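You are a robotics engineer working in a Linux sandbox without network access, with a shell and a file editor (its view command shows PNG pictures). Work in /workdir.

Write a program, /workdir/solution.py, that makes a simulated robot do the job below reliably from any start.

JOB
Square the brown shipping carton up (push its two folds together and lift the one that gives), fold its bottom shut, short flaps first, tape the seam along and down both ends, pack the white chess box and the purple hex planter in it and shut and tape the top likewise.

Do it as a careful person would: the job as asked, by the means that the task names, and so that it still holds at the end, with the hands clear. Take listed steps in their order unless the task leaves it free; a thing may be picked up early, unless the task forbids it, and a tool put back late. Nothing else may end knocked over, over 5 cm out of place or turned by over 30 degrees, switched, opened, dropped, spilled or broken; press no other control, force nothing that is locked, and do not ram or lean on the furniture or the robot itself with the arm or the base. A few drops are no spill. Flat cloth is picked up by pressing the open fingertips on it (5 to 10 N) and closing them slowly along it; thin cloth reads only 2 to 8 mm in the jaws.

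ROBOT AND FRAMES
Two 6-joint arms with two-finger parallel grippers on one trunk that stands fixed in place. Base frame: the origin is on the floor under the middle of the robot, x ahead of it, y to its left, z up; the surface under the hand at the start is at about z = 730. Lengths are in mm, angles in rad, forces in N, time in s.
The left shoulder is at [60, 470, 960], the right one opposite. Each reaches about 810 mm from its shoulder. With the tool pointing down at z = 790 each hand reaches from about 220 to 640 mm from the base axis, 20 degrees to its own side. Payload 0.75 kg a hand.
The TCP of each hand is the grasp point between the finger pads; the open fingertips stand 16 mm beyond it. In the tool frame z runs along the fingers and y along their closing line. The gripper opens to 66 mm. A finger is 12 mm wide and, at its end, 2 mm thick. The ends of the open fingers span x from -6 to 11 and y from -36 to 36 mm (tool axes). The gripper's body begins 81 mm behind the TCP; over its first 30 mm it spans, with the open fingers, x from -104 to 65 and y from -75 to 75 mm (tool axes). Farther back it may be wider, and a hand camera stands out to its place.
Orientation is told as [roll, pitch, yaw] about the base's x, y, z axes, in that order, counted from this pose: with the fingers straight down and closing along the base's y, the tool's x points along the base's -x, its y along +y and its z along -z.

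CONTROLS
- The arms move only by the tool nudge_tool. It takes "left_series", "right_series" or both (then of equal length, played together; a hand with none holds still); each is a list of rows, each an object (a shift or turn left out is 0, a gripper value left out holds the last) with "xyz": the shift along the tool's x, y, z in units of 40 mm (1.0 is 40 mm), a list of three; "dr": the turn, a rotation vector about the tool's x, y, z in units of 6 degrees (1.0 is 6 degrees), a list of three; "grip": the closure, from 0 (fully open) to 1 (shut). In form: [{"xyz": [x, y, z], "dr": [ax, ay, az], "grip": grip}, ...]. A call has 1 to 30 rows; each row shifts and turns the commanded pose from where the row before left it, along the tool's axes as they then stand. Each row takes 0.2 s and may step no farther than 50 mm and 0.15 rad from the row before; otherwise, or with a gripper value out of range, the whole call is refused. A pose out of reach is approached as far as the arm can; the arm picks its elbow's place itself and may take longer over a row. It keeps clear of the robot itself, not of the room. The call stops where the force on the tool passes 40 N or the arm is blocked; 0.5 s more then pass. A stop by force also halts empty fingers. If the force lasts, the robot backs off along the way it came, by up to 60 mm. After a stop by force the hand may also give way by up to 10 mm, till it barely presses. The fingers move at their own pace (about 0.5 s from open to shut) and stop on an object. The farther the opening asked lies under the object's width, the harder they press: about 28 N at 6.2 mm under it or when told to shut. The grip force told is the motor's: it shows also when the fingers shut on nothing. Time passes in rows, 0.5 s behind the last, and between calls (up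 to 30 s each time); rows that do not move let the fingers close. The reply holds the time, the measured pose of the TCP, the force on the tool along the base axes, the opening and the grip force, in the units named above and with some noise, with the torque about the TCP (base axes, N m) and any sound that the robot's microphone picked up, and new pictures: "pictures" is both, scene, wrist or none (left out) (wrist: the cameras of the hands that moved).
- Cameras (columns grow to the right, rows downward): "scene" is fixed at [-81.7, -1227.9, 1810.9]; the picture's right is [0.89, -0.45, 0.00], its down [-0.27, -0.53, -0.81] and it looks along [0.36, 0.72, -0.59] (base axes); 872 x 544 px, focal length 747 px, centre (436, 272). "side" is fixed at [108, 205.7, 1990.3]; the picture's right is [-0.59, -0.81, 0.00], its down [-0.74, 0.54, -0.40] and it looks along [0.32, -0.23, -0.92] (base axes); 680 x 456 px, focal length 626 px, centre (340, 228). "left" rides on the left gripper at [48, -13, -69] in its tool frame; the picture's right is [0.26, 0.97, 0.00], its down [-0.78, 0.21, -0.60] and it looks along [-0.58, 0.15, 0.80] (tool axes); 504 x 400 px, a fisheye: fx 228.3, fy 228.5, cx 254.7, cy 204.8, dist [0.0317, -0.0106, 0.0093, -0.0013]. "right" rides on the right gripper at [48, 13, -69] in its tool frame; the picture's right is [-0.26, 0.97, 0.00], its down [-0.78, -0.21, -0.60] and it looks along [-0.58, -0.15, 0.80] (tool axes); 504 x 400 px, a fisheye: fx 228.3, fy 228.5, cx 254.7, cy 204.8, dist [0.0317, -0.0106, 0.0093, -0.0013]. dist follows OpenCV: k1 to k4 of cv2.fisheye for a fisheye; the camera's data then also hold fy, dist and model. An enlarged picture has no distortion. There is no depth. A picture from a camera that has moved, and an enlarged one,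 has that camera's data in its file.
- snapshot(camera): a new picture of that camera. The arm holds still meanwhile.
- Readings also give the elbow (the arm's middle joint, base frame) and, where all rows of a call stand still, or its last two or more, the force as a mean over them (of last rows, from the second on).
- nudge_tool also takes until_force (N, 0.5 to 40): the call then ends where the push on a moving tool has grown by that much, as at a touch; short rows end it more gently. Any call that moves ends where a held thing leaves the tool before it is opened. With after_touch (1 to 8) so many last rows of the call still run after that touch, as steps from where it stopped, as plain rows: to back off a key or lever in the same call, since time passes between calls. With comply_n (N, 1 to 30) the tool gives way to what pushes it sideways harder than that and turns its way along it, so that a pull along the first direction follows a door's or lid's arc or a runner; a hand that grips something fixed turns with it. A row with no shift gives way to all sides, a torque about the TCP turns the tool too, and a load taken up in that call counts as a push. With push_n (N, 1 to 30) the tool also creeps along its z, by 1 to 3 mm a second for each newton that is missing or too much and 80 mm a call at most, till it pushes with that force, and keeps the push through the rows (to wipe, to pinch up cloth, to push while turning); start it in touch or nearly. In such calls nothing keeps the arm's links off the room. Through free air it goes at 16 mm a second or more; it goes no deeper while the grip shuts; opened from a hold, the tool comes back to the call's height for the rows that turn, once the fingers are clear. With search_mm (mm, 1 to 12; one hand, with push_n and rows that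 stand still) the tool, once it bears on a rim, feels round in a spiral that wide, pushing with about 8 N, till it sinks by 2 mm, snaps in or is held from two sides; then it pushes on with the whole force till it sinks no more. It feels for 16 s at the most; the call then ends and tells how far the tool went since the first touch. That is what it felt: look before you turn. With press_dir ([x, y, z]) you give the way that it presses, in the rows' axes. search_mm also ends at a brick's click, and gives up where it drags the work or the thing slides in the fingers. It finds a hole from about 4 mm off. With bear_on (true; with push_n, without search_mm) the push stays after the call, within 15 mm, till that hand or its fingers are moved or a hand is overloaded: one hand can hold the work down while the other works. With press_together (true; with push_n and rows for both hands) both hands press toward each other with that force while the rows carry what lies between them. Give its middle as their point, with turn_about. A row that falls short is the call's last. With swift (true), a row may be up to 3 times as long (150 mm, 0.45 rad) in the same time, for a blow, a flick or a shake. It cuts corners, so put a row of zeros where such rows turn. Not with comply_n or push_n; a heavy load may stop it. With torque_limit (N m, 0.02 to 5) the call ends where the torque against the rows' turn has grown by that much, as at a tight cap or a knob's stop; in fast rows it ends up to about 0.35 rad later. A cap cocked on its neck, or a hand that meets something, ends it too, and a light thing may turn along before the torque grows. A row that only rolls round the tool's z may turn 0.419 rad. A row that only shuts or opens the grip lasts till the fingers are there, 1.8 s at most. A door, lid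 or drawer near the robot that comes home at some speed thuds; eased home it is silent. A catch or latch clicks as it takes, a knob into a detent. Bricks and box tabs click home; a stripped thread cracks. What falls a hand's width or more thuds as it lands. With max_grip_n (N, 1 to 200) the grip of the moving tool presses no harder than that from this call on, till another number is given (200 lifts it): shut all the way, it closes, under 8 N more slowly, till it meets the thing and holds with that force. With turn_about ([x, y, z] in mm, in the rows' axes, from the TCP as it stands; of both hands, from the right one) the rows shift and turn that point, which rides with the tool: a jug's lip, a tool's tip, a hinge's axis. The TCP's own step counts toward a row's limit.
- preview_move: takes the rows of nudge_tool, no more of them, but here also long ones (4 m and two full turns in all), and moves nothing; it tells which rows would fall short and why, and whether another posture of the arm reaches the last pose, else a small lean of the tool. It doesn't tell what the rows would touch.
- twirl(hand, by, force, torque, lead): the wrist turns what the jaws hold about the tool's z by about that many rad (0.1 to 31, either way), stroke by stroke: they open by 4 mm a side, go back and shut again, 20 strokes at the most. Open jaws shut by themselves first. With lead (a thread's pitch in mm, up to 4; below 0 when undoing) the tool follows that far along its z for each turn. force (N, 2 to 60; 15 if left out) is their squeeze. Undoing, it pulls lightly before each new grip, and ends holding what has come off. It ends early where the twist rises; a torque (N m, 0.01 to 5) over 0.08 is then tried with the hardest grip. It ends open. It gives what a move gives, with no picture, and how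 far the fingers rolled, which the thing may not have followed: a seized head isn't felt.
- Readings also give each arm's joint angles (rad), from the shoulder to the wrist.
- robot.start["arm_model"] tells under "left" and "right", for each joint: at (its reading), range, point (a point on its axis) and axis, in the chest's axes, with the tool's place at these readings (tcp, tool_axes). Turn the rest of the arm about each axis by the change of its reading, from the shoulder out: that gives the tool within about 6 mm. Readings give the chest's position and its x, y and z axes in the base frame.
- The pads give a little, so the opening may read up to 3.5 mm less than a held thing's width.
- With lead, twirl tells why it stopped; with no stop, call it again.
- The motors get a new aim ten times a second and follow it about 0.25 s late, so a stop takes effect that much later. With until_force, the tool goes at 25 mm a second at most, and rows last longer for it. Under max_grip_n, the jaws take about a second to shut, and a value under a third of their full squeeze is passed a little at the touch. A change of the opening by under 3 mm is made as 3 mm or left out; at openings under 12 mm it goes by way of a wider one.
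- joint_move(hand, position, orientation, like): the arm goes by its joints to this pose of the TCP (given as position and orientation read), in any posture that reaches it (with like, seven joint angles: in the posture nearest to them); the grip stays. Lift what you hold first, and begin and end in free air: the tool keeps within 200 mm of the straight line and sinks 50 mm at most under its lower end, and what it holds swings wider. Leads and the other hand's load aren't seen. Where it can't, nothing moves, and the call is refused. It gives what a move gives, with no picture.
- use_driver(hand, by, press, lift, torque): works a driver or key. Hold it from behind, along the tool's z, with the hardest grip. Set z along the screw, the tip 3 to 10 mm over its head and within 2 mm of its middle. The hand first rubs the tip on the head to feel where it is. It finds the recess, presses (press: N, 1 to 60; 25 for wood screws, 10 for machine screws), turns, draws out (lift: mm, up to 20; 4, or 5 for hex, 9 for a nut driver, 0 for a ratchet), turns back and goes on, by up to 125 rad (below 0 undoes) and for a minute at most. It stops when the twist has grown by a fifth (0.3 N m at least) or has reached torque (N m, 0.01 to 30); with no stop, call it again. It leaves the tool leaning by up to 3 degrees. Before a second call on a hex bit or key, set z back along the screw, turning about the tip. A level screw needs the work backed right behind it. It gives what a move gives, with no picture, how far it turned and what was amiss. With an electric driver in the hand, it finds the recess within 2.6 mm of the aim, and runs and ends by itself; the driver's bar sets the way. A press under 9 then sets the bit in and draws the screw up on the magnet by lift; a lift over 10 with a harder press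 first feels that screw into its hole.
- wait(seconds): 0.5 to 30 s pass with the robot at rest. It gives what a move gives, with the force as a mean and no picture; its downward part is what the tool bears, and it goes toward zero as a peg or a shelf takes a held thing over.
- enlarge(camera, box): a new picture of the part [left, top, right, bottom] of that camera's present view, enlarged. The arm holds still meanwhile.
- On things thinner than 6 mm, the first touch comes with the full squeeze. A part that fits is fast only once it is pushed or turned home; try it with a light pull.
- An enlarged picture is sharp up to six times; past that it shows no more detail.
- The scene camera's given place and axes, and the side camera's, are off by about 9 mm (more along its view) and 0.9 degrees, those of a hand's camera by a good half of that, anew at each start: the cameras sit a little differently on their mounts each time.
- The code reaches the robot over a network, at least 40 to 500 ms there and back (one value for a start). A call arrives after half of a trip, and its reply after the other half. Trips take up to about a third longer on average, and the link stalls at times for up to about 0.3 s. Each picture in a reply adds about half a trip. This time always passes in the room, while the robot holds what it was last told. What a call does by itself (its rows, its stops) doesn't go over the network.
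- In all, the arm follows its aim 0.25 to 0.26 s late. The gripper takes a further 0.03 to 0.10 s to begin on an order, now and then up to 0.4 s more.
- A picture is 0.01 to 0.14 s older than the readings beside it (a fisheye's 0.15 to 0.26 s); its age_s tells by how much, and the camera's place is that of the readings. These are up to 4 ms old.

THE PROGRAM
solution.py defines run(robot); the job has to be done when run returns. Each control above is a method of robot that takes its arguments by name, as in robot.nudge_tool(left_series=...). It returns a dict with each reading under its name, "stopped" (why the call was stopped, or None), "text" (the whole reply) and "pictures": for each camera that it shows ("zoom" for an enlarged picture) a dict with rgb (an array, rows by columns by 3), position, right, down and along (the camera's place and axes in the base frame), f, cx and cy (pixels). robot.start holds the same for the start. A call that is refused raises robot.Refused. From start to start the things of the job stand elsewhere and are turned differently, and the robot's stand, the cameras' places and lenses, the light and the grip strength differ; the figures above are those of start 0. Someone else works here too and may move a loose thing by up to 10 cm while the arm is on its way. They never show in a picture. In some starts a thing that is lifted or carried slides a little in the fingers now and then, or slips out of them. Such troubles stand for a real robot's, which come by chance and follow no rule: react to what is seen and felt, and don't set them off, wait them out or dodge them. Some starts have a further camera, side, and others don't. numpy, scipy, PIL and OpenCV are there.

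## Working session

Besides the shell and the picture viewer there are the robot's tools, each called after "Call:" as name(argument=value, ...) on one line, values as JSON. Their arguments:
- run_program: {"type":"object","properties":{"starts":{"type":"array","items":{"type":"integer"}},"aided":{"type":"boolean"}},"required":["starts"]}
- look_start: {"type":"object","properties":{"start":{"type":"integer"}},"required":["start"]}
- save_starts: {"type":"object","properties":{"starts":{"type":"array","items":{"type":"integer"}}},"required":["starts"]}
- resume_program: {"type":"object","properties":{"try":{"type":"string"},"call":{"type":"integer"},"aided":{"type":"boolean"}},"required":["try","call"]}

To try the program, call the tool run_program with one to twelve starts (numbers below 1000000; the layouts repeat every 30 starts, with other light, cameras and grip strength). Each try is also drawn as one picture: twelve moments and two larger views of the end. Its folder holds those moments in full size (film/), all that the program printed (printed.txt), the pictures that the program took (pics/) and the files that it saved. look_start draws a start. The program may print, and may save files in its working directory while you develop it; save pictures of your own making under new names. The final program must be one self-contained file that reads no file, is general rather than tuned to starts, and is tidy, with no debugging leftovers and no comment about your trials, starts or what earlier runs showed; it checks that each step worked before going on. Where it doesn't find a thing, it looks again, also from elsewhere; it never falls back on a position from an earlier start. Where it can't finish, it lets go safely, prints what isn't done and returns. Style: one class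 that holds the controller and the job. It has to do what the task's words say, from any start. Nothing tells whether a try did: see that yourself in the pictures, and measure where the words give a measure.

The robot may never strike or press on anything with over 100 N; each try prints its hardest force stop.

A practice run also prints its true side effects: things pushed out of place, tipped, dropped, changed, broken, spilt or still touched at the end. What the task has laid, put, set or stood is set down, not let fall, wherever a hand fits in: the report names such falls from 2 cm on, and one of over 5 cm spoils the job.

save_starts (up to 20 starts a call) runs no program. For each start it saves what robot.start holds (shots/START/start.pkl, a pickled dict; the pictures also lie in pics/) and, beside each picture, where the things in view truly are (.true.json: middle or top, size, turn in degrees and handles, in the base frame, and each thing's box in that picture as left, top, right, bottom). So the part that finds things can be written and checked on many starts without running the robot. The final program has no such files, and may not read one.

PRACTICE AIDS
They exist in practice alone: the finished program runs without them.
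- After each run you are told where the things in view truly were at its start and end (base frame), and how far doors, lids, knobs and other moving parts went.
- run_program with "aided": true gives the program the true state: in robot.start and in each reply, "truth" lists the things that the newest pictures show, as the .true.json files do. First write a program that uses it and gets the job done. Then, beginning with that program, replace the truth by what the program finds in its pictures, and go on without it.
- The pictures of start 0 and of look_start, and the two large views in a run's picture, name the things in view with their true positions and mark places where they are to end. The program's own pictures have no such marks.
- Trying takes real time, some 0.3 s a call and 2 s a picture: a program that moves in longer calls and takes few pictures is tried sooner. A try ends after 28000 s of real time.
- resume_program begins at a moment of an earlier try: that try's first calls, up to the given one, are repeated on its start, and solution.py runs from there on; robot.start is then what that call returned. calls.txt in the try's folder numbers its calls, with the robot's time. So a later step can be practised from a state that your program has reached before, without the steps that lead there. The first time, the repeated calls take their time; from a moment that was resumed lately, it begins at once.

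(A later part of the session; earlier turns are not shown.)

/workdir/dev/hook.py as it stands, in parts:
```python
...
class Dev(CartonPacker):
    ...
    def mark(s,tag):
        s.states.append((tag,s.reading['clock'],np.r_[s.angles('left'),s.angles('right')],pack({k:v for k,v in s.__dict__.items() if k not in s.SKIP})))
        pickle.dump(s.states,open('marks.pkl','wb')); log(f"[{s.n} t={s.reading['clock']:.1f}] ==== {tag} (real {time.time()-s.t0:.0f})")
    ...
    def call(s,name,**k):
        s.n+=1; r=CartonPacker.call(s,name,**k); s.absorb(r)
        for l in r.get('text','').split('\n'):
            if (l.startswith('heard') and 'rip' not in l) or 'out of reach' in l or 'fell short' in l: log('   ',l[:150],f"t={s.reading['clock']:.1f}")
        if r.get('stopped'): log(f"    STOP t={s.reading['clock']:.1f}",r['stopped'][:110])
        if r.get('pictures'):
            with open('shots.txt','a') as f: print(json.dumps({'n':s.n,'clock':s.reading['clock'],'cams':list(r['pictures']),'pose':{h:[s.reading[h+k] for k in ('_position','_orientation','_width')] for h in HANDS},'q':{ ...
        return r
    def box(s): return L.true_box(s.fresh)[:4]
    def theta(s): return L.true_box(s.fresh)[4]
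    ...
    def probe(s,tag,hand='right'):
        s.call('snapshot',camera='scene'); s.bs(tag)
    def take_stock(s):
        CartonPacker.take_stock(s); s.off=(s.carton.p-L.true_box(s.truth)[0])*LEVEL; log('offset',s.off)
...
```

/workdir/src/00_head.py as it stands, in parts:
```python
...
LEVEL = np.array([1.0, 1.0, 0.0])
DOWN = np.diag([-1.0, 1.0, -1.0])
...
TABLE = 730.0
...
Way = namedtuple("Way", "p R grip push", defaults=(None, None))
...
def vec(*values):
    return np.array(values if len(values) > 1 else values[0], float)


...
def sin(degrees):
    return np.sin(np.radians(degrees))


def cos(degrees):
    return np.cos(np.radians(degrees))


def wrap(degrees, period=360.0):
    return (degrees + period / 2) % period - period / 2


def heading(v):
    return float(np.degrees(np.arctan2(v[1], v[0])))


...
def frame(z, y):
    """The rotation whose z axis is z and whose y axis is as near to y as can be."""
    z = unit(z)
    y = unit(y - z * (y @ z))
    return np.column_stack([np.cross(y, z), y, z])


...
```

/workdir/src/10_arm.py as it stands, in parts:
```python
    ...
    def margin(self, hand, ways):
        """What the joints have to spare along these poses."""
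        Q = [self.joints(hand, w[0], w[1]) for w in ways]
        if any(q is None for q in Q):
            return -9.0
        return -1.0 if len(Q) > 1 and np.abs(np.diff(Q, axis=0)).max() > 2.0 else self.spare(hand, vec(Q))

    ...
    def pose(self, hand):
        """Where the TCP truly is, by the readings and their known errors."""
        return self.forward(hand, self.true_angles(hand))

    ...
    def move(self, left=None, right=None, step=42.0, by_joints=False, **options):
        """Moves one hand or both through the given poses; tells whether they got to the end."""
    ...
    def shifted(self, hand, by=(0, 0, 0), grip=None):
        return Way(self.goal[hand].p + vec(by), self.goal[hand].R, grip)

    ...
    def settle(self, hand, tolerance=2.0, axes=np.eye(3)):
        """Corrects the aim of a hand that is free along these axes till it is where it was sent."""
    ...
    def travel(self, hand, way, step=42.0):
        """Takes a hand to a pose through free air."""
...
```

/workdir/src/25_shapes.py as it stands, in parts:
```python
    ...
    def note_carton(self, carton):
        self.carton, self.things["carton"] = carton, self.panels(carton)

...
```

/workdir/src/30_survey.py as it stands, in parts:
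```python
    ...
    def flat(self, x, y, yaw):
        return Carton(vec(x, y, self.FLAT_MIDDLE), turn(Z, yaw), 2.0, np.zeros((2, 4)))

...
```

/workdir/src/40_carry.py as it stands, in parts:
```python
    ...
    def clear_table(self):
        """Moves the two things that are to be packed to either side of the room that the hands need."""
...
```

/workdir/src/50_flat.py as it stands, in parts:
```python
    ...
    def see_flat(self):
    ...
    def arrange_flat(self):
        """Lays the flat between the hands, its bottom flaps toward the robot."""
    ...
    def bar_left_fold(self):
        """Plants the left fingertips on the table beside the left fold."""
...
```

Call:
run_program(starts=[2,15,20], aided=true)

```text
start 2: the program ran to its end; ended at 305 s after 157 calls; force stops 0; side effects: none; picture: runs/070_start2/film.png
truly, at the start (base frame, mm): brown shipping carton middle [385.0, -88.0, 732.0], turned -100.0 degrees; white chess box middle [536.0, 98.0, 749.0], turned -46.0 degrees; brown shipping carton inside top [341.0, -80.0, 803.0], turned -100.0 degrees; purple hex planter middle [477.0, 228.0, 751.0], turned -63.0 degrees; brown shipping carton back wall middle [361.0, -225.0, 741.0], turned to 178.0 degrees (shut 90.0, open 0.0); brown shipping carton back bottom flap middle [276.0, -211.0, 741.0], turned to 0.0 degrees (shut 90.0, open 0.0); brown shipping carton back top flap middle [447.0, -240.0, 741.0], turned to 0.0 degrees (shut 90.0, open 0.0); brown shipping carton right bottom flap middle [274.0, -246.0, 734.0], turned to -0.0 degrees (shut 90.0, open 0.0); brown shipping carton left wall middle [391.0, -53.0, 738.0], turned to 2.0 degrees (shut 90.0, open 0.0); brown shipping carton front bottom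 flap middle [300.0, -73.0, 732.0], turned to 0.0 degrees (shut 90.0, open 0.0); brown shipping carton front top flap middle [470.0, -102.0, 732.0], turned to 0.0 degrees (shut 90.0, open 0.0); brown shipping carton left bottom flap middle [310.0, -39.0, 738.0], turned to 0.0 degrees (shut 90.0, open 0.0); brown shipping carton left top flap middle [472.0, -67.0, 738.0], turned to 0.0 degrees (shut 90.0, open 0.0); carton leaflet middle [779.0, -173.0, 863.0], turned -94.0 degrees
truly, at the end (base frame, mm): brown shipping carton middle [433.0, 89.0, 732.0], turned -93.0 degrees; white chess box middle [525.0, 284.0, 749.0], turned -95.0 degrees; brown shipping carton inside top [389.0, 91.0, 803.0], turned -93.0 degrees; purple hex planter middle [294.0, 188.0, 751.0], turned -55.0 degrees; brown shipping carton left wall middle [435.0, 132.0, 768.0], turned to 27.6 degrees (shut 90.0, open 0.0); brown shipping carton left bottom flap middle [353.0, 136.0, 768.0], turned to 0.0 degrees (shut 90.0, open 0.0); brown shipping carton left top flap middle [518.0, 128.0, 768.0], turned to 0.5 degrees (shut 90.0, open 0.0); brown shipping carton front bottom flap middle [347.0, 93.0, 732.0], turned to 0.0 degrees (shut 90.0, open 0.0); brown shipping carton front top flap middle [519.0, 85.0, 732.0], turned to 0.3 degrees (shut 90.0, open 0.0); brown shipping carton back wall middle [427.0, -35.0, 801.0], turned to 152.4 degrees (shut 90.0, open 0.0); brown shipping carton back bottom flap middle [341.0, -31.0, 801.0], turned to 0.0 degrees (shut 90.0, open 0.0); brown shipping carton back top flap middle [514.0, -39.0, 801.0], turned to 0.0 degrees (shut 90.0, open 0.0); brown shipping carton right bottom flap middle [343.0, -75.0, 764.0], turned to -0.1 degrees (shut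 90.0, open 0.0); brown shipping carton right top flap middle [508.0, -83.0, 764.0], turned to -0.1 degrees (shut 90.0, open 0.0)
truly, parts that move: brown shipping carton back wall turns from 90 (shut) to 0 (open) degrees: 178 at the start, 91.7 to 178 on the way, 152.4 at the end; brown shipping carton back bottom flap turns from 90 (shut) to 0 (open) degrees: 0 at the start, 0 to 0 on the way, 0 at the end; brown shipping carton back top flap turns from 90 (shut) to 0 (open) degrees: 0 at the start, 0 to 0 on the way, 0 at the end; brown shipping carton right bottom flap turns from 90 (shut) to 0 (open) degrees: -0 at the start, -0.1 to -0 on the way, -0.1 at the end; brown shipping carton left wall turns from 90 (shut) to 0 (open) degrees: 2 at the start, 2 to 88.3 on the way, 27.6 at the end; brown shipping carton front bottom flap turns from 90 (shut) to 0 (open) degrees: 0 at the start, 0 to 0.1 on the way, 0 at the end; brown shipping carton front top flap turns from 90 (shut) to 0 (open) degrees: 0 at the start, 0 to 0.4 on the way, 0.3 at the end; brown shipping carton left bottom flap turns from 90 (shut) to 0 (open) degrees: 0 at the start, 0 to 0 on the way, 0 at the end

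start 15: the program ran to its end; ended at 308 s after 161 calls; force stops 0; side effects: none; picture: runs/070_start15/film.png
truly, at the start (base frame, mm): white chess box middle [287.0, 148.0, 749.0], turned 63.0 degrees; brown shipping carton inside top [403.0, -73.0, 803.0], turned -94.0 degrees; purple hex planter middle [470.0, 86.0, 751.0], turned 25.0 degrees; brown shipping carton back bottom flap middle [353.0, -210.0, 741.0], turned to 0.0 degrees (shut 90.0, open 0.0); brown shipping carton back wall middle [439.0, -216.0, 741.0], turned to 178.0 degrees (shut 90.0, open 0.0); brown shipping carton front bottom flap middle [362.0, -70.0, 732.0], turned to 0.0 degrees (shut 90.0, open 0.0); brown shipping carton back top flap middle [525.0, -221.0, 741.0], turned to 0.0 degrees (shut 90.0, open 0.0); brown shipping carton left bottom flap middle [368.0, -36.0, 738.0], turned to 0.0 degrees (shut 90.0, open 0.0); brown shipping carton left wall middle [450.0, -41.0, 738.0], turned to 2.0 degrees (shut 90.0, open 0.0); brown shipping carton front top flap middle [534.0, -82.0, 732.0], turned to 0.0 degrees (shut 90.0, open 0.0); brown shipping carton left top flap middle [532.0, -46.0, 738.0], turned to 0.0 degrees (shut 90.0, open 0.0)
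truly, at the end (base frame, mm): brown shipping carton middle [440.0, 143.0, 732.0], turned -88.0 degrees; white chess box middle [277.0, 289.0, 749.0], turned 117.0 degrees; brown shipping carton inside top [395.0, 141.0, 804.0], turned -88.0 degrees; purple hex planter middle [532.0, 274.0, 751.0], turned 13.0 degrees; brown shipping carton left wall middle [438.0, 188.0, 771.0], turned to 30.5 degrees (shut 90.0, open 0.0); brown shipping carton left bottom flap middle [356.0, 185.0, 770.0], turned to 1.0 degrees (shut 90.0, open 0.0); brown shipping carton left top flap middle [520.0, 191.0, 771.0], turned to 0.1 degrees (shut 90.0, open 0.0); brown shipping carton front bottom flap middle [353.0, 140.0, 732.0], turned to -0.0 degrees (shut 90.0, open 0.0); brown shipping carton front top flap middle [526.0, 146.0, 732.0], turned to 0.9 degrees (shut 90.0, open 0.0); brown shipping carton back wall middle [444.0, 22.0, 807.0], turned to 149.5 degrees (shut 90.0, open 0.0); brown shipping carton back bottom flap middle [357.0, 19.0, 807.0], turned to 0.0 degrees (shut 90.0, open 0.0); brown shipping carton back top flap middle [530.0, 25.0, 807.0], turned to 0.1 degrees (shut 90.0, open 0.0); brown shipping carton right bottom flap middle [363.0, -26.0, 768.0], turned to 0.0 degrees (shut 90.0, open 0.0); brown shipping carton right top flap middle [528.0, -21.0, 768.0], turned to -0.0 degrees (shut 90.0, open 0.0)
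truly, parts that move: brown shipping carton back bottom flap turns from 90 (shut) to 0 (open) degrees: 0 at the start, 0 to 0 on the way, 0 at the end; brown shipping carton back wall turns from 90 (shut) to 0 (open) degrees: 178 at the start, 92.6 to 178 on the way, 149.5 at the end; brown shipping carton front bottom flap turns from 90 (shut) to 0 (open) degrees: 0 at the start, 0 to 0.1 on the way, -0 at the end; brown shipping carton back top flap turns from 90 (shut) to 0 (open) degrees: 0 at the start, 0 to 0.1 on the way, 0.1 at the end; brown shipping carton left bottom flap turns from 90 (shut) to 0 (open) degrees: 0 at the start, 0 to 1.3 on the way, 1 at the end; brown shipping carton left wall turns from 90 (shut) to 0 (open) degrees: 2 at the start, 2 to 87.4 on the way, 30.5 at the end; brown shipping carton front top flap turns from 90 (shut) to 0 (open) degrees: 0 at the start, 0 to 1.2 on the way, 0.9 at the end; brown shipping carton left top flap turns from 90 (shut) to 0 (open) degrees: 0 at the start, 0 to 0.1 on the way, 0.1 at the end

start 20: the program ran to its end; ended at 221 s after 125 calls; force stops 0; side effects: none; picture: runs/070_start20/film.png
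truly, at the start (base frame, mm): brown shipping carton middle [411.0, -107.0, 732.0], turned -83.0 degrees; white chess box middle [499.0, 151.0, 749.0], turned -10.0 degrees; brown shipping carton inside top [366.0, -112.0, 803.0], turned -83.0 degrees; purple hex planter middle [266.0, 120.0, 751.0], turned 178.0 degrees; brown shipping carton back bottom flap middle [342.0, -256.0, 741.0], turned to 0.0 degrees (shut 90.0, open 0.0); brown shipping carton back wall middle [428.0, -246.0, 741.0], turned to 178.0 degrees (shut 90.0, open 0.0); brown shipping carton right bottom flap middle [350.0, -291.0, 734.0], turned to -0.0 degrees (shut 90.0, open 0.0); brown shipping carton front bottom flap middle [325.0, -117.0, 732.0], turned to 0.0 degrees (shut 90.0, open 0.0); brown shipping carton right wall middle [432.0, -281.0, 734.0], turned to 2.0 degrees (shut 90.0, open 0.0); brown shipping carton left bottom flap middle [325.0, -82.0, 738.0], turned to 0.0 degrees (shut 90.0, open 0.0); brown shipping carton left wall middle [406.0, -72.0, 738.0], turned to 2.0 degrees (shut 90.0, open 0.0); brown shipping carton back top flap middle [514.0, -235.0, 741.0], turned to 0.0 degrees (shut 90.0, open 0.0); brown shipping carton right top flap middle [514.0, -270.0, 734.0], turned to -0.0 degrees (shut 90.0, open 0.0); brown shipping carton front top flap middle [496.0, -96.0, 732.0], turned to 0.0 degrees (shut 90.0, open 0.0); brown shipping carton left top flap middle [488.0, -62.0, 738.0], turned to 0.0 degrees (shut 90.0, open 0.0)
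truly, at the end (base frame, mm): brown shipping carton middle [423.0, 107.0, 732.0], turned -91.0 degrees; white chess box middle [524.0, 270.0, 749.0], turned -91.0 degrees; brown shipping carton inside top [379.0, 107.0, 803.0], turned -91.0 degrees; purple hex planter middle [283.0, 219.0, 751.0], turned -134.0 degrees; brown shipping carton left wall middle [424.0, 155.0, 775.0], turned to 35.0 degrees (shut 90.0, open 0.0); brown shipping carton left bottom flap middle [342.0, 157.0, 775.0], turned to 0.1 degrees (shut 90.0, open 0.0); brown shipping carton left top flap middle [506.0, 154.0, 775.0], turned to 0.5 degrees (shut 90.0, open 0.0); brown shipping carton front bottom flap middle [337.0, 108.0, 733.0], turned to 1.2 degrees (shut 90.0, open 0.0); brown shipping carton front top flap middle [509.0, 105.0, 732.0], turned to 0.9 degrees (shut 90.0, open 0.0); brown shipping carton back wall middle [421.0, -8.0, 816.0], turned to 145.0 degrees (shut 90.0, open 0.0); brown shipping carton back bottom flap middle [335.0, -6.0, 816.0], turned to 0.1 degrees (shut 90.0, open 0.0); brown shipping carton back top flap middle [507.0, -10.0, 816.0], turned to 0.0 degrees (shut 90.0, open 0.0); brown shipping carton right wall middle [420.0, -57.0, 772.0], turned to 35.0 degrees (shut 90.0, open 0.0); brown shipping carton right bottom flap middle [338.0, -55.0, 772.0], turned to -0.0 degrees (shut 90.0, open 0.0); brown shipping carton right top flap middle [502.0, -58.0, 772.0], turned to 0.0 degrees (shut 90.0, open 0.0)
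truly, parts that move: brown shipping carton back bottom flap turns from 90 (shut) to 0 (open) degrees: 0 at the start, 0 to 0.1 on the way, 0.1 at the end; brown shipping carton back wall turns from 90 (shut) to 0 (open) degrees: 178 at the start, 91.1 to 178 on the way, 145 at the end; brown shipping carton right bottom flap turns from 90 (shut) to 0 (open) degrees: -0 at the start, -0 to -0 on the way, -0 at the end; brown shipping carton front bottom flap turns from 90 (shut) to 0 (open) degrees: 0 at the start, 0 to 1.2 on the way, 1.2 at the end; brown shipping carton right wall turns from 90 (shut) to 0 (open) degrees: 2 at the start, 2 to 88.9 on the way, 35 at the end; brown shipping carton left bottom flap turns from 90 (shut) to 0 (open) degrees: 0 at the start, 0 to 0.1 on the way, 0.1 at the end; brown shipping carton left wall turns from 90 (shut) to 0 (open) degrees: 2 at the start, 2 to 88.9 on the way, 35 at the end; brown shipping carton back top flap turns from 90 (shut) to 0 (open) degrees: 0 at the start, 0 to 0 on the way, 0 at the end
```

```bash
cd /workdir; for s in 2 15 20; do tools/lg 070_start$s/ | awk '/==== arranged/{on=1} on' | sed 's/ u([-0-9,]*) v([-0-9,]*)//; s/ B\[[-0?]* [-0?]* [-0?]* [-0?]*\]//; s/ T\[[-0?]* [-0?]* [-0?]* [-0?]*\]//' | grep -v carton | head -10 | cut -c1-150; done
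```

```text
[86 160.9] ==== arranged (real 104)
[96 176.0] pushed w2 c(418,-151,736) |l p(425,41,743) lag(-2,-4,0) w0 |r p(417,-322,752) lag(-4,-10,-3) w0
[98 179.9] lifted w2 c(419,-151,736) |l p(427,41,743) lag(-3,-4,0) w0 |r p(412,-275,811) lag(2,-33,-5) w0
[100 185.5] 90 w2 c(419,-151,736) |l p(427,42,743) lag(-3,-5,0) w0 |r p(417,-177,886) lag(-1,-10,-2) w0
[103 195.6] before w2 c(419,-151,736) |l p(426,42,743) lag(-3,-5,1) w0 |r p(417,-333,843) lag(1,0,1) w66
[105 201.3] 88 w2 c(419,-151,736) |l p(426,42,743) lag(-3,-5,1) w0 |r p(416,-184,854) lag(4,7,12) w66
[107 204.7] left off w2 c(419,-152,736) |l p(426,208,871) lag(1,-1,3) w0 |r p(417,-184,855) lag(3,6,11) w66
[109 207.2] mid w2 c(419,-152,736) |l p(425,209,871) lag(2,-2,3) w0 |r p(418,-125,859) lag(3,0,2) w66
[111 209.6] over w2 c(419,-152,736) |l p(424,209,871) lag(2,-2,3) w0 |r p(422,-76,828) lag(0,-1,0) w66
[128 246.8] pushed w2 c(421,-133,736) |l p(424,59,743) lag(-6,-7,1) w0 |r p(409,-305,749) lag(4,-13,0) w0
[87 160.5] ==== arranged (real 104)
[97 174.8] pushed w2 c(425,-136,736) |l p(447,47,744) lag(-12,-10,-1) w0 |r p(411,-313,755) lag(-2,-18,-6) w0
[99 178.8] lifted w2 c(426,-136,736) |l p(448,48,744) lag(-13,-11,-1) w0 |r p(408,-267,813) lag(2,-33,-7) w0
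[101 184.4] 90 w2 c(426,-136,736) |l p(448,48,744) lag(-13,-11,-1) w0 |r p(421,-169,891) lag(-4,-9,-7) w0
[104 194.7] before w2 c(426,-136,736) |l p(448,48,745) lag(-14,-11,-1) w0 |r p(412,-327,844) lag(1,1,0) w66
[106 200.4] 88 w2 c(426,-136,736) |l p(448,48,744) lag(-13,-11,0) w0 |r p(419,-177,855) lag(4,6,11) w66
[108 203.9] left off w2 c(425,-142,736) |l p(447,206,872) lag(-1,1,1) w0 |r p(419,-176,855) lag(3,5,10) w66
[110 206.3] mid w2 c(425,-142,736) |l p(446,207,872) lag(0,-1,1) w0 |r p(425,-118,860) lag(1,1,1) w66
[112 208.8] over w2 c(425,-142,736) |l p(446,208,872) lag(0,-1,1) w0 |r p(428,-69,829) lag(1,-1,-1) w66
[132 249.3] pushed w2 c(429,-121,736) |l p(435,64,744) lag(-8,-9,-1) w0 |r p(405,-297,754) lag(-1,-18,-5) w0
[86 149.7] ==== arranged (real 101)
[96 162.6] pushed w2 c(422,-148,736) |l p(424,37,743) lag(-9,-8,0) w0 |r p(416,-326,754) lag(-2,-16,-5) w0
[98 166.2] lifted w26 c(426,-135,764) |l p(431,42,743) lag(-16,-14,0) w0 |r p(420,-306,812) lag(-6,-5,-6) w0
[100 171.5] 90 w89 c(427,-77,805) |l p(431,42,743) lag(-16,-14,0) w0 |r p(420,-186,890) lag(-7,-4,-6) w0
[103 180.9] before w30 c(427,-135,769) |l p(430,40,743) lag(-15,-12,1) w0 |r p(417,-334,844) lag(1,0,0) w66
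[105 186.2] 88 w60 T[0 -0 1 0] c(434,-106,804) |l p(431,41,743) lag(-16,-13,1) w0 |r p(433,-208,862) lag(-17,28,4) w66
[107 189.2] left off w47 B[0 -0 1 0] T[0 0 1 0] c(419,-58,786) |l p(414,197,872) lag(0,2,1) w0 |r p(415,-184,855) lag(2,5,11) w66
[109 191.3] mid w47 B[0 -0 1 0] T[0 0 1 0] c(422,-6,789) |l p(413,197,871) lag(1,2,2) w0 |r p(418,-127,859) lag(-2,1,1) w66
[111 193.4] over w33 B[0 -0 1 0] T[0 0 1 0] c(424,49,780) |l p(413,197,872) lag(1,2,1) w0 |r p(419,-78,832) lag(-3,0,-3) w66
Traceback (most recent call last):
```

View /workdir/runs/070_start20/film.png

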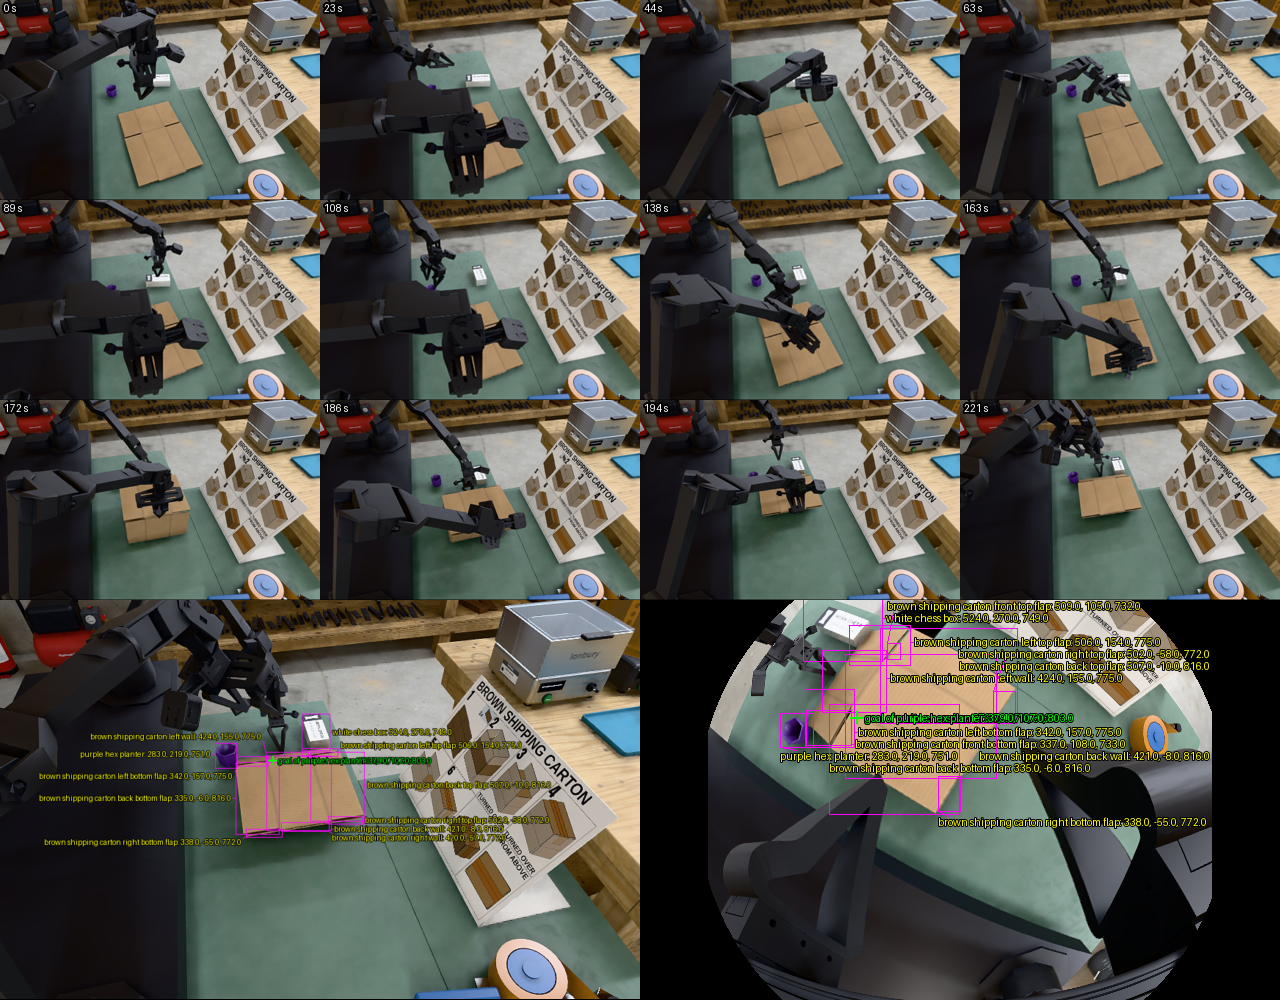

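```bash
cd /workdir
cat > tests/open.py <<'E'
def test(c):
    c.take_stock(); c.clear_table()
    c.travel("left", Way(vec(400, 150, 920), DOWN)); c.see_flat(); c.arrange_flat(); c.mark('arranged')
    for kind,tilt,z0,force in (('c',5,-2,8),('c',15,-2,8),('c',15,1,8),('c',26,1,8),('f',12,-2,8),('f',12,1,8),('f',12,3,8),('f',22,1,8),('f',12,1,12),('c',15,1,12),('c',15,1,5),('f',12,1,5)):
        c.call('snapshot',camera='scene'); p,u,v,w=c.box()
        if c.theta()>6: log('not flat',c.theta()); break
        c.note_carton(c.flat(*(p+c.off)[:2],heading(u)))
        if abs(wrap(heading(u)+90))>6 or abs(p[1]+165)>35 or abs(p[0]-412)>25:
            c.travel("left", Way(vec(400, 150, 920), DOWN)); c.arrange_flat()
        c.bar_left_fold()
        u,v,_=c.carton.R.T
        crease=(c.carton.p+u*35)*LEVEL+Z*(TABLE+3.8)
        along=-u*sin(tilt)-Z*cos(tilt)
        def arc(angle,push,radius,height=0,side=1):
            R=frame(along,-v) if kind=='c' else frame(along,side*u)
            point=crease+(u*cos(angle)+Z*sin(angle))*radius+Z*(height-4.7+z0+(2 if kind=='c' and tilt>20 else 0))
            return Way(point-R@(vec(-6,0,16) if kind=='c' else vec(2.5,33*side,16)),R,1 if kind=='c' else 0,-u*push)
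        side=max((1,-1),key=lambda s:c.margin('right',[arc(2,0,160,0,s),arc(90,0,140,0,s)]))
        A=lambda *a:arc(*a,side=side)
        edge=lambda:(lambda p,R:p+R@(vec(-6,0,16) if kind=='c' else vec(2.5,33*side,16)))(*c.pose('right'))
        def rep():
            c.call('snapshot',camera='scene'); p,u_,v_,w=c.box(); th=c.theta()
            B=p+c.off+u_*105+(u_*cos(th)+w*sin(th))*70; e=edge()-B
            return f" | w{th:.0f} Bz{B[2]-730:.0f} e({e@u:.0f},{e[2]:.1f})"
        c.travel('right',A(2,0,160,30)); c.move(right=A(2,0,160),step=10); c.settle('right',1.0)
        out=f"{kind}{tilt} z{z0} F{force} s{side} z{edge()[2]-730:.1f}"
        c.move(right=[A(2,0,142),A(2,force,132)],step=6); out+=rep()
        crease=crease+u*np.clip((edge()-crease)@u-140,-30,0)
        c.move(right=[A(8,force,140)],step=4); out+=rep()
        c.move(right=[A(16,force,140),A(26,force*.8,139)],step=5); out+=rep()
        log(out)
        c.move(right=[A(14,0,142),A(4,0,146),A(2,0,175),A(2,0,175,40)],left=[c.shifted('left',Z*z-u*z*.5) for z in (0,0,10,35)],step=14)
E
tools/build tests/open.py
```

```text
1330 solution.py
```

Call:
run_program(starts=[2,15,20], aided=true)

```text
start 2: the program ran to its end; ended at 261 s after 145 calls; force stops 1, the hardest at 40 N; side effects: none; picture: runs/071_start2/film.png
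truly, at the start (base frame, mm): brown shipping carton middle [385.0, -88.0, 732.0], turned -100.0 degrees; white chess box middle [536.0, 98.0, 749.0], turned -46.0 degrees; brown shipping carton inside top [341.0, -80.0, 803.0], turned -100.0 degrees; purple hex planter middle [477.0, 228.0, 751.0], turned -63.0 degrees; brown shipping carton back wall middle [361.0, -225.0, 741.0], turned to 178.0 degrees (shut 90.0, open 0.0); brown shipping carton back bottom flap middle [276.0, -211.0, 741.0], turned to 0.0 degrees (shut 90.0, open 0.0); brown shipping carton back top flap middle [447.0, -240.0, 741.0], turned to 0.0 degrees (shut 90.0, open 0.0); brown shipping carton right bottom flap middle [274.0, -246.0, 734.0], turned to -0.0 degrees (shut 90.0, open 0.0); brown shipping carton left wall middle [391.0, -53.0, 738.0], turned to 2.0 degrees (shut 90.0, open 0.0); brown shipping carton front bottom flap middle [300.0, -73.0, 732.0], turned to 0.0 degrees (shut 90.0, open 0.0); brown shipping carton front top flap middle [470.0, -102.0, 732.0], turned to 0.0 degrees (shut 90.0, open 0.0); brown shipping carton left bottom flap middle [310.0, -39.0, 738.0], turned to 0.0 degrees (shut 90.0, open 0.0); brown shipping carton left top flap middle [472.0, -67.0, 738.0], turned to 0.0 degrees (shut 90.0, open 0.0); carton leaflet middle [779.0, -173.0, 863.0], turned -94.0 degrees
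truly, at the end (base frame, mm): brown shipping carton middle [417.0, -85.0, 732.0], turned -92.0 degrees; white chess box middle [510.0, 186.0, 749.0], turned -91.0 degrees; brown shipping carton inside top [372.0, -83.0, 803.0], turned -92.0 degrees; purple hex planter middle [294.0, 186.0, 751.0], turned -58.0 degrees; brown shipping carton left wall middle [418.0, -49.0, 744.0], turned to 7.3 degrees (shut 90.0, open 0.0); brown shipping carton right wall middle [411.0, -259.0, 741.0], turned to 7.3 degrees (shut 90.0, open 0.0); brown shipping carton left bottom flap middle [335.0, -46.0, 744.0], turned to 0.1 degrees (shut 90.0, open 0.0); brown shipping carton right bottom flap middle [328.0, -257.0, 741.0], turned to 0.3 degrees (shut 90.0, open 0.0); brown shipping carton left top flap middle [500.0, -51.0, 745.0], turned to -0.3 degrees (shut 90.0, open 0.0); brown shipping carton back wall middle [412.0, -223.0, 753.0], turned to 172.7 degrees (shut 90.0, open 0.0); brown shipping carton right top flap middle [493.0, -262.0, 741.0], turned to 0.4 degrees (shut 90.0, open 0.0); brown shipping carton back bottom flap middle [326.0, -221.0, 753.0], turned to 0.1 degrees (shut 90.0, open 0.0); brown shipping carton front bottom flap middle [330.0, -82.0, 732.0], turned to 0.3 degrees (shut 90.0, open 0.0); brown shipping carton front top flap middle [503.0, -87.0, 732.0], turned to 0.7 degrees (shut 90.0, open 0.0); brown shipping carton back top flap middle [498.0, -226.0, 753.0], turned to 0.0 degrees (shut 90.0, open 0.0); blue tape gun middle [618.0, -498.0, 759.0], turned -11.0 degrees
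truly, parts that move: brown shipping carton back wall turns from 90 (shut) to 0 (open) degrees: 178 at the start, 150.8 to 178 on the way, 172.7 at the end; brown shipping carton back bottom flap turns from 90 (shut) to 0 (open) degrees: 0 at the start, 0 to 0.1 on the way, 0.1 at the end; brown shipping carton back top flap turns from 90 (shut) to 0 (open) degrees: 0 at the start, 0 to 0 on the way, 0 at the end; brown shipping carton right bottom flap turns from 90 (shut) to 0 (open) degrees: -0 at the start, -0 to 0.3 on the way, 0.3 at the end; brown shipping carton left wall turns from 90 (shut) to 0 (open) degrees: 2 at the start, 2 to 29.3 on the way, 7.3 at the end; brown shipping carton front bottom flap turns from 90 (shut) to 0 (open) degrees: 0 at the start, 0 to 0.4 on the way, 0.3 at the end; brown shipping carton front top flap turns from 90 (shut) to 0 (open) degrees: 0 at the start, 0 to 0.8 on the way, 0.7 at the end; brown shipping carton left bottom flap turns from 90 (shut) to 0 (open) degrees: 0 at the start, 0 to 0.1 on the way, 0.1 at the end

start 15: the program ran to its end; ended at 292 s after 173 calls; force stops 1, the hardest at 40 N; side effects: none; picture: runs/071_start15/film.png
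truly, at the start (base frame, mm): white chess box middle [287.0, 148.0, 749.0], turned 63.0 degrees; brown shipping carton inside top [403.0, -73.0, 803.0], turned -94.0 degrees; purple hex planter middle [470.0, 86.0, 751.0], turned 25.0 degrees; brown shipping carton back bottom flap middle [353.0, -210.0, 741.0], turned to 0.0 degrees (shut 90.0, open 0.0); brown shipping carton back wall middle [439.0, -216.0, 741.0], turned to 178.0 degrees (shut 90.0, open 0.0); brown shipping carton front bottom flap middle [362.0, -70.0, 732.0], turned to 0.0 degrees (shut 90.0, open 0.0); brown shipping carton back top flap middle [525.0, -221.0, 741.0], turned to 0.0 degrees (shut 90.0, open 0.0); brown shipping carton left bottom flap middle [368.0, -36.0, 738.0], turned to 0.0 degrees (shut 90.0, open 0.0); brown shipping carton left wall middle [450.0, -41.0, 738.0], turned to 2.0 degrees (shut 90.0, open 0.0); brown shipping carton front top flap middle [534.0, -82.0, 732.0], turned to 0.0 degrees (shut 90.0, open 0.0); brown shipping carton left top flap middle [532.0, -46.0, 738.0], turned to 0.0 degrees (shut 90.0, open 0.0)
truly, at the end (base frame, mm): brown shipping carton middle [422.0, -102.0, 732.0], turned -90.0 degrees; white chess box middle [297.0, 196.0, 749.0], turned 90.0 degrees; brown shipping carton inside top [377.0, -103.0, 803.0], turned -90.0 degrees; purple hex planter middle [523.0, 197.0, 751.0], turned 34.0 degrees; brown shipping carton back wall middle [423.0, -242.0, 751.0], turned to 173.8 degrees (shut 90.0, open 0.0); brown shipping carton right top flap middle [505.0, -277.0, 739.0], turned to 0.2 degrees (shut 90.0, open 0.0); brown shipping carton back top flap middle [509.0, -241.0, 751.0], turned to 0.2 degrees (shut 90.0, open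 0.0); brown shipping carton back bottom flap middle [336.0, -242.0, 751.0], turned to 0.2 degrees (shut 90.0, open 0.0); brown shipping carton left wall middle [422.0, -67.0, 743.0], turned to 6.2 degrees (shut 90.0, open 0.0); brown shipping carton left top flap middle [504.0, -66.0, 743.0], turned to -0.3 degrees (shut 90.0, open 0.0); brown shipping carton left bottom flap middle [339.0, -67.0, 743.0], turned to -0.2 degrees (shut 90.0, open 0.0); brown shipping carton front top flap middle [508.0, -102.0, 732.0], turned to 0.5 degrees (shut 90.0, open 0.0); brown shipping carton front bottom flap middle [336.0, -103.0, 732.0], turned to 0.6 degrees (shut 90.0, open 0.0); blue tape gun middle [658.0, -473.0, 759.0], turned -7.0 degrees; carton leaflet middle [822.0, -146.0, 863.0], turned -90.0 degrees
truly, parts that move: brown shipping carton back bottom flap turns from 90 (shut) to 0 (open) degrees: 0 at the start, 0 to 0.2 on the way, 0.2 at the end; brown shipping carton back wall turns from 90 (shut) to 0 (open) degrees: 178 at the start, 150.2 to 178 on the way, 173.8 at the end; brown shipping carton front bottom flap turns from 90 (shut) to 0 (open) degrees: 0 at the start, 0 to 0.6 on the way, 0.6 at the end; brown shipping carton back top flap turns from 90 (shut) to 0 (open) degrees: 0 at the start, 0 to 0.2 on the way, 0.2 at the end; brown shipping carton left bottom flap turns from 90 (shut) to 0 (open) degrees: 0 at the start, -0.2 to 0 on the way, -0.2 at the end; brown shipping carton left wall turns from 90 (shut) to 0 (open) degrees: 2 at the start, 2 to 29.8 on the way, 6.2 at the end; brown shipping carton front top flap turns from 90 (shut) to 0 (open) degrees: 0 at the start, 0 to 0.6 on the way, 0.5 at the end; brown shipping carton left top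 flap turns from 90 (shut) to 0 (open) degrees: 0 at the start, -0.3 to 0 on the way, -0.3 at the end

start 20: the program ran to its end; ended at 241 s after 152 calls; force stops 1, the hardest at 40 N; side effects: none; picture: runs/071_start20/film.png
truly, at the start (base frame, mm): brown shipping carton middle [411.0, -107.0, 732.0], turned -83.0 degrees; white chess box middle [499.0, 151.0, 749.0], turned -10.0 degrees; brown shipping carton inside top [366.0, -112.0, 803.0], turned -83.0 degrees; purple hex planter middle [266.0, 120.0, 751.0], turned 178.0 degrees; brown shipping carton back bottom flap middle [342.0, -256.0, 741.0], turned to 0.0 degrees (shut 90.0, open 0.0); brown shipping carton back wall middle [428.0, -246.0, 741.0], turned to 178.0 degrees (shut 90.0, open 0.0); brown shipping carton right bottom flap middle [350.0, -291.0, 734.0], turned to -0.0 degrees (shut 90.0, open 0.0); brown shipping carton front bottom flap middle [325.0, -117.0, 732.0], turned to 0.0 degrees (shut 90.0, open 0.0); brown shipping carton right wall middle [432.0, -281.0, 734.0], turned to 2.0 degrees (shut 90.0, open 0.0); brown shipping carton left bottom flap middle [325.0, -82.0, 738.0], turned to 0.0 degrees (shut 90.0, open 0.0); brown shipping carton left wall middle [406.0, -72.0, 738.0], turned to 2.0 degrees (shut 90.0, open 0.0); brown shipping carton back top flap middle [514.0, -235.0, 741.0], turned to 0.0 degrees (shut 90.0, open 0.0); brown shipping carton right top flap middle [514.0, -270.0, 734.0], turned to -0.0 degrees (shut 90.0, open 0.0); brown shipping carton front top flap middle [496.0, -96.0, 732.0], turned to 0.0 degrees (shut 90.0, open 0.0); brown shipping carton left top flap middle [488.0, -62.0, 738.0], turned to 0.0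 degrees (shut 90.0, open 0.0)
truly, at the end (base frame, mm): brown shipping carton middle [418.0, -76.0, 732.0], turned -87.0 degrees; white chess box middle [512.0, 195.0, 749.0], turned -89.0 degrees; brown shipping carton inside top [373.0, -78.0, 803.0], turned -87.0 degrees; purple hex planter middle [295.0, 195.0, 751.0], turned -175.0 degrees; brown shipping carton left wall middle [415.0, -40.0, 743.0], turned to 6.3 degrees (shut 90.0, open 0.0); brown shipping carton right wall middle [428.0, -251.0, 739.0], turned to 6.3 degrees (shut 90.0, open 0.0); brown shipping carton left bottom flap middle [333.0, -45.0, 743.0], turned to 0.0 degrees (shut 90.0, open 0.0); brown shipping carton left top flap middle [498.0, -36.0, 743.0], turned to -0.2 degrees (shut 90.0, open 0.0); brown shipping carton right bottom flap middle [345.0, -255.0, 739.0], turned to 0.1 degrees (shut 90.0, open 0.0); brown shipping carton right top flap middle [510.0, -246.0, 740.0], turned to 0.3 degrees (shut 90.0, open 0.0); brown shipping carton back wall middle [425.0, -215.0, 751.0], turned to 173.7 degrees (shut 90.0, open 0.0); brown shipping carton front bottom flap middle [331.0, -81.0, 732.0], turned to 0.3 degrees (shut 90.0, open 0.0); brown shipping carton front top flap middle [504.0, -71.0, 732.0], turned to 0.6 degrees (shut 90.0, open 0.0); brown shipping carton back bottom flap middle [339.0, -220.0, 751.0], turned to 0.2 degrees (shut 90.0, open 0.0); brown shipping carton back top flap middle [512.0, -210.0, 751.0], turned to 0.0 degrees (shut 90.0, open 0.0); blue tape gun middle [675.0, -470.0, 759.0], turned -9.0 degrees
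truly, parts that move: brown shipping carton back bottom flap turns from 90 (shut) to 0 (open) degrees: 0 at the start, 0 to 0.2 on the way, 0.2 at the end; brown shipping carton back wall turns from 90 (shut) to 0 (open) degrees: 178 at the start, 150.1 to 178 on the way, 173.7 at the end; brown shipping carton right bottom flap turns from 90 (shut) to 0 (open) degrees: -0 at the start, -0 to 0.1 on the way, 0.1 at the end; brown shipping carton front bottom flap turns from 90 (shut) to 0 (open) degrees: 0 at the start, 0 to 0.3 on the way, 0.3 at the end; brown shipping carton right wall turns from 90 (shut) to 0 (open) degrees: 2 at the start, 2 to 6.3 on the way, 6.3 at the end; brown shipping carton left bottom flap turns from 90 (shut) to 0 (open) degrees: 0 at the start, 0 to 0 on the way, 0 at the end; brown shipping carton left wall turns from 90 (shut) to 0 (open) degrees: 2 at the start, 2 to 29.9 on the way, 6.3 at the end; brown shipping carton back top flap turns from 90 (shut) to 0 (open) degrees: 0 at the start, 0 to 0 on the way, 0 at the end
```

```bash
cd /workdir; tools/l arranged | grep -v carton
```

```text
# 071_start2
[86 160.6] ==== arranged (real 98)
c5 z-2 F8 s1 z1.6 | w2 Bz7 e(-1,-4.2) | w2 Bz18 e(-1,-4.8) | w2 Bz64 e(-2,-5.5)
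    STOP t=199.4 stopped in row 1 (right hand): the force on the tool passed its limit at 40 N (the readings are from after the
c15 z-2 F8 s1 z4.6 | w2 Bz9 e(-3,-0.2) | w7 Bz21 e(-3,1.3) | w26 Bz65 e(-3,0.8)
c15 z1 F8 s1 z4.9 | w3 Bz12 e(-3,-5.6) | w9 Bz26 e(-3,-5.8) | w29 Bz72 e(-2,-6.3)
not flat 7.300000000000011
[144 260.3] end (real 178)
# 071_start15
[84 159.4] ==== arranged (real 96)
c5 z-2 F8 s1 z2.1 | w2 Bz8 e(-3,-3.4) | w2 Bz21 e(-3,-4.0) | w2 Bz63 e(-3,-4.5)
    STOP t=195.0 stopped in row 5 (right hand): the force on the tool passed its limit at 40 N (the readings are from after the
c15 z-2 F8 s1 z4.0 | w2 Bz9 e(2,-3.8) | w2 Bz9 e(-31,15.8) | w2 Bz9 e(-40,59.5)
c15 z1 F8 s1 z4.4 | w2 Bz11 e(-3,-5.5) | w2 Bz22 e(-4,-5.1) | w2 Bz64 e(-4,-4.9)
c26 z1 F8 s1 z7.7 | w2 Bz9 e(-3,-0.7) | w5 Bz17 e(-4,1.3) | w26 Bz64 e(-4,2.2)
f12 z-2 F8 s-1 z2.2 | w4 Bz12 e(-2,-9.7) | w8 Bz23 e(-2,-10.7) | w30 Bz73 e(-2,-13.1)
not flat 6.199999999999989
[172 291.8] end (real 205)
# 071_start20
[95 158.3] ==== arranged (real 102)
c5 z-2 F8 s1 z2.3 | w2 Bz9 e(-2,-5.8) | w2 Bz22 e(-2,-5.3) | w2 Bz66 e(-3,-6.1)
    STOP t=192.6 stopped in row 1 (right hand): the force on the tool passed its limit at 40 N (the readings are from after the
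c15 z-2 F8 s1 z5.5 | w2 Bz9 e(-4,0.8) | w7 Bz21 e(-5,1.7) | w27 Bz67 e(-4,1.3)
c15 z1 F8 s1 z5.4 | w4 Bz13 e(-4,-5.2) | w10 Bz27 e(-4,-3.9) | w30 Bz73 e(-2,-4.0)
not flat 6.300000000000011
[151 241.0] end (real 175)
```

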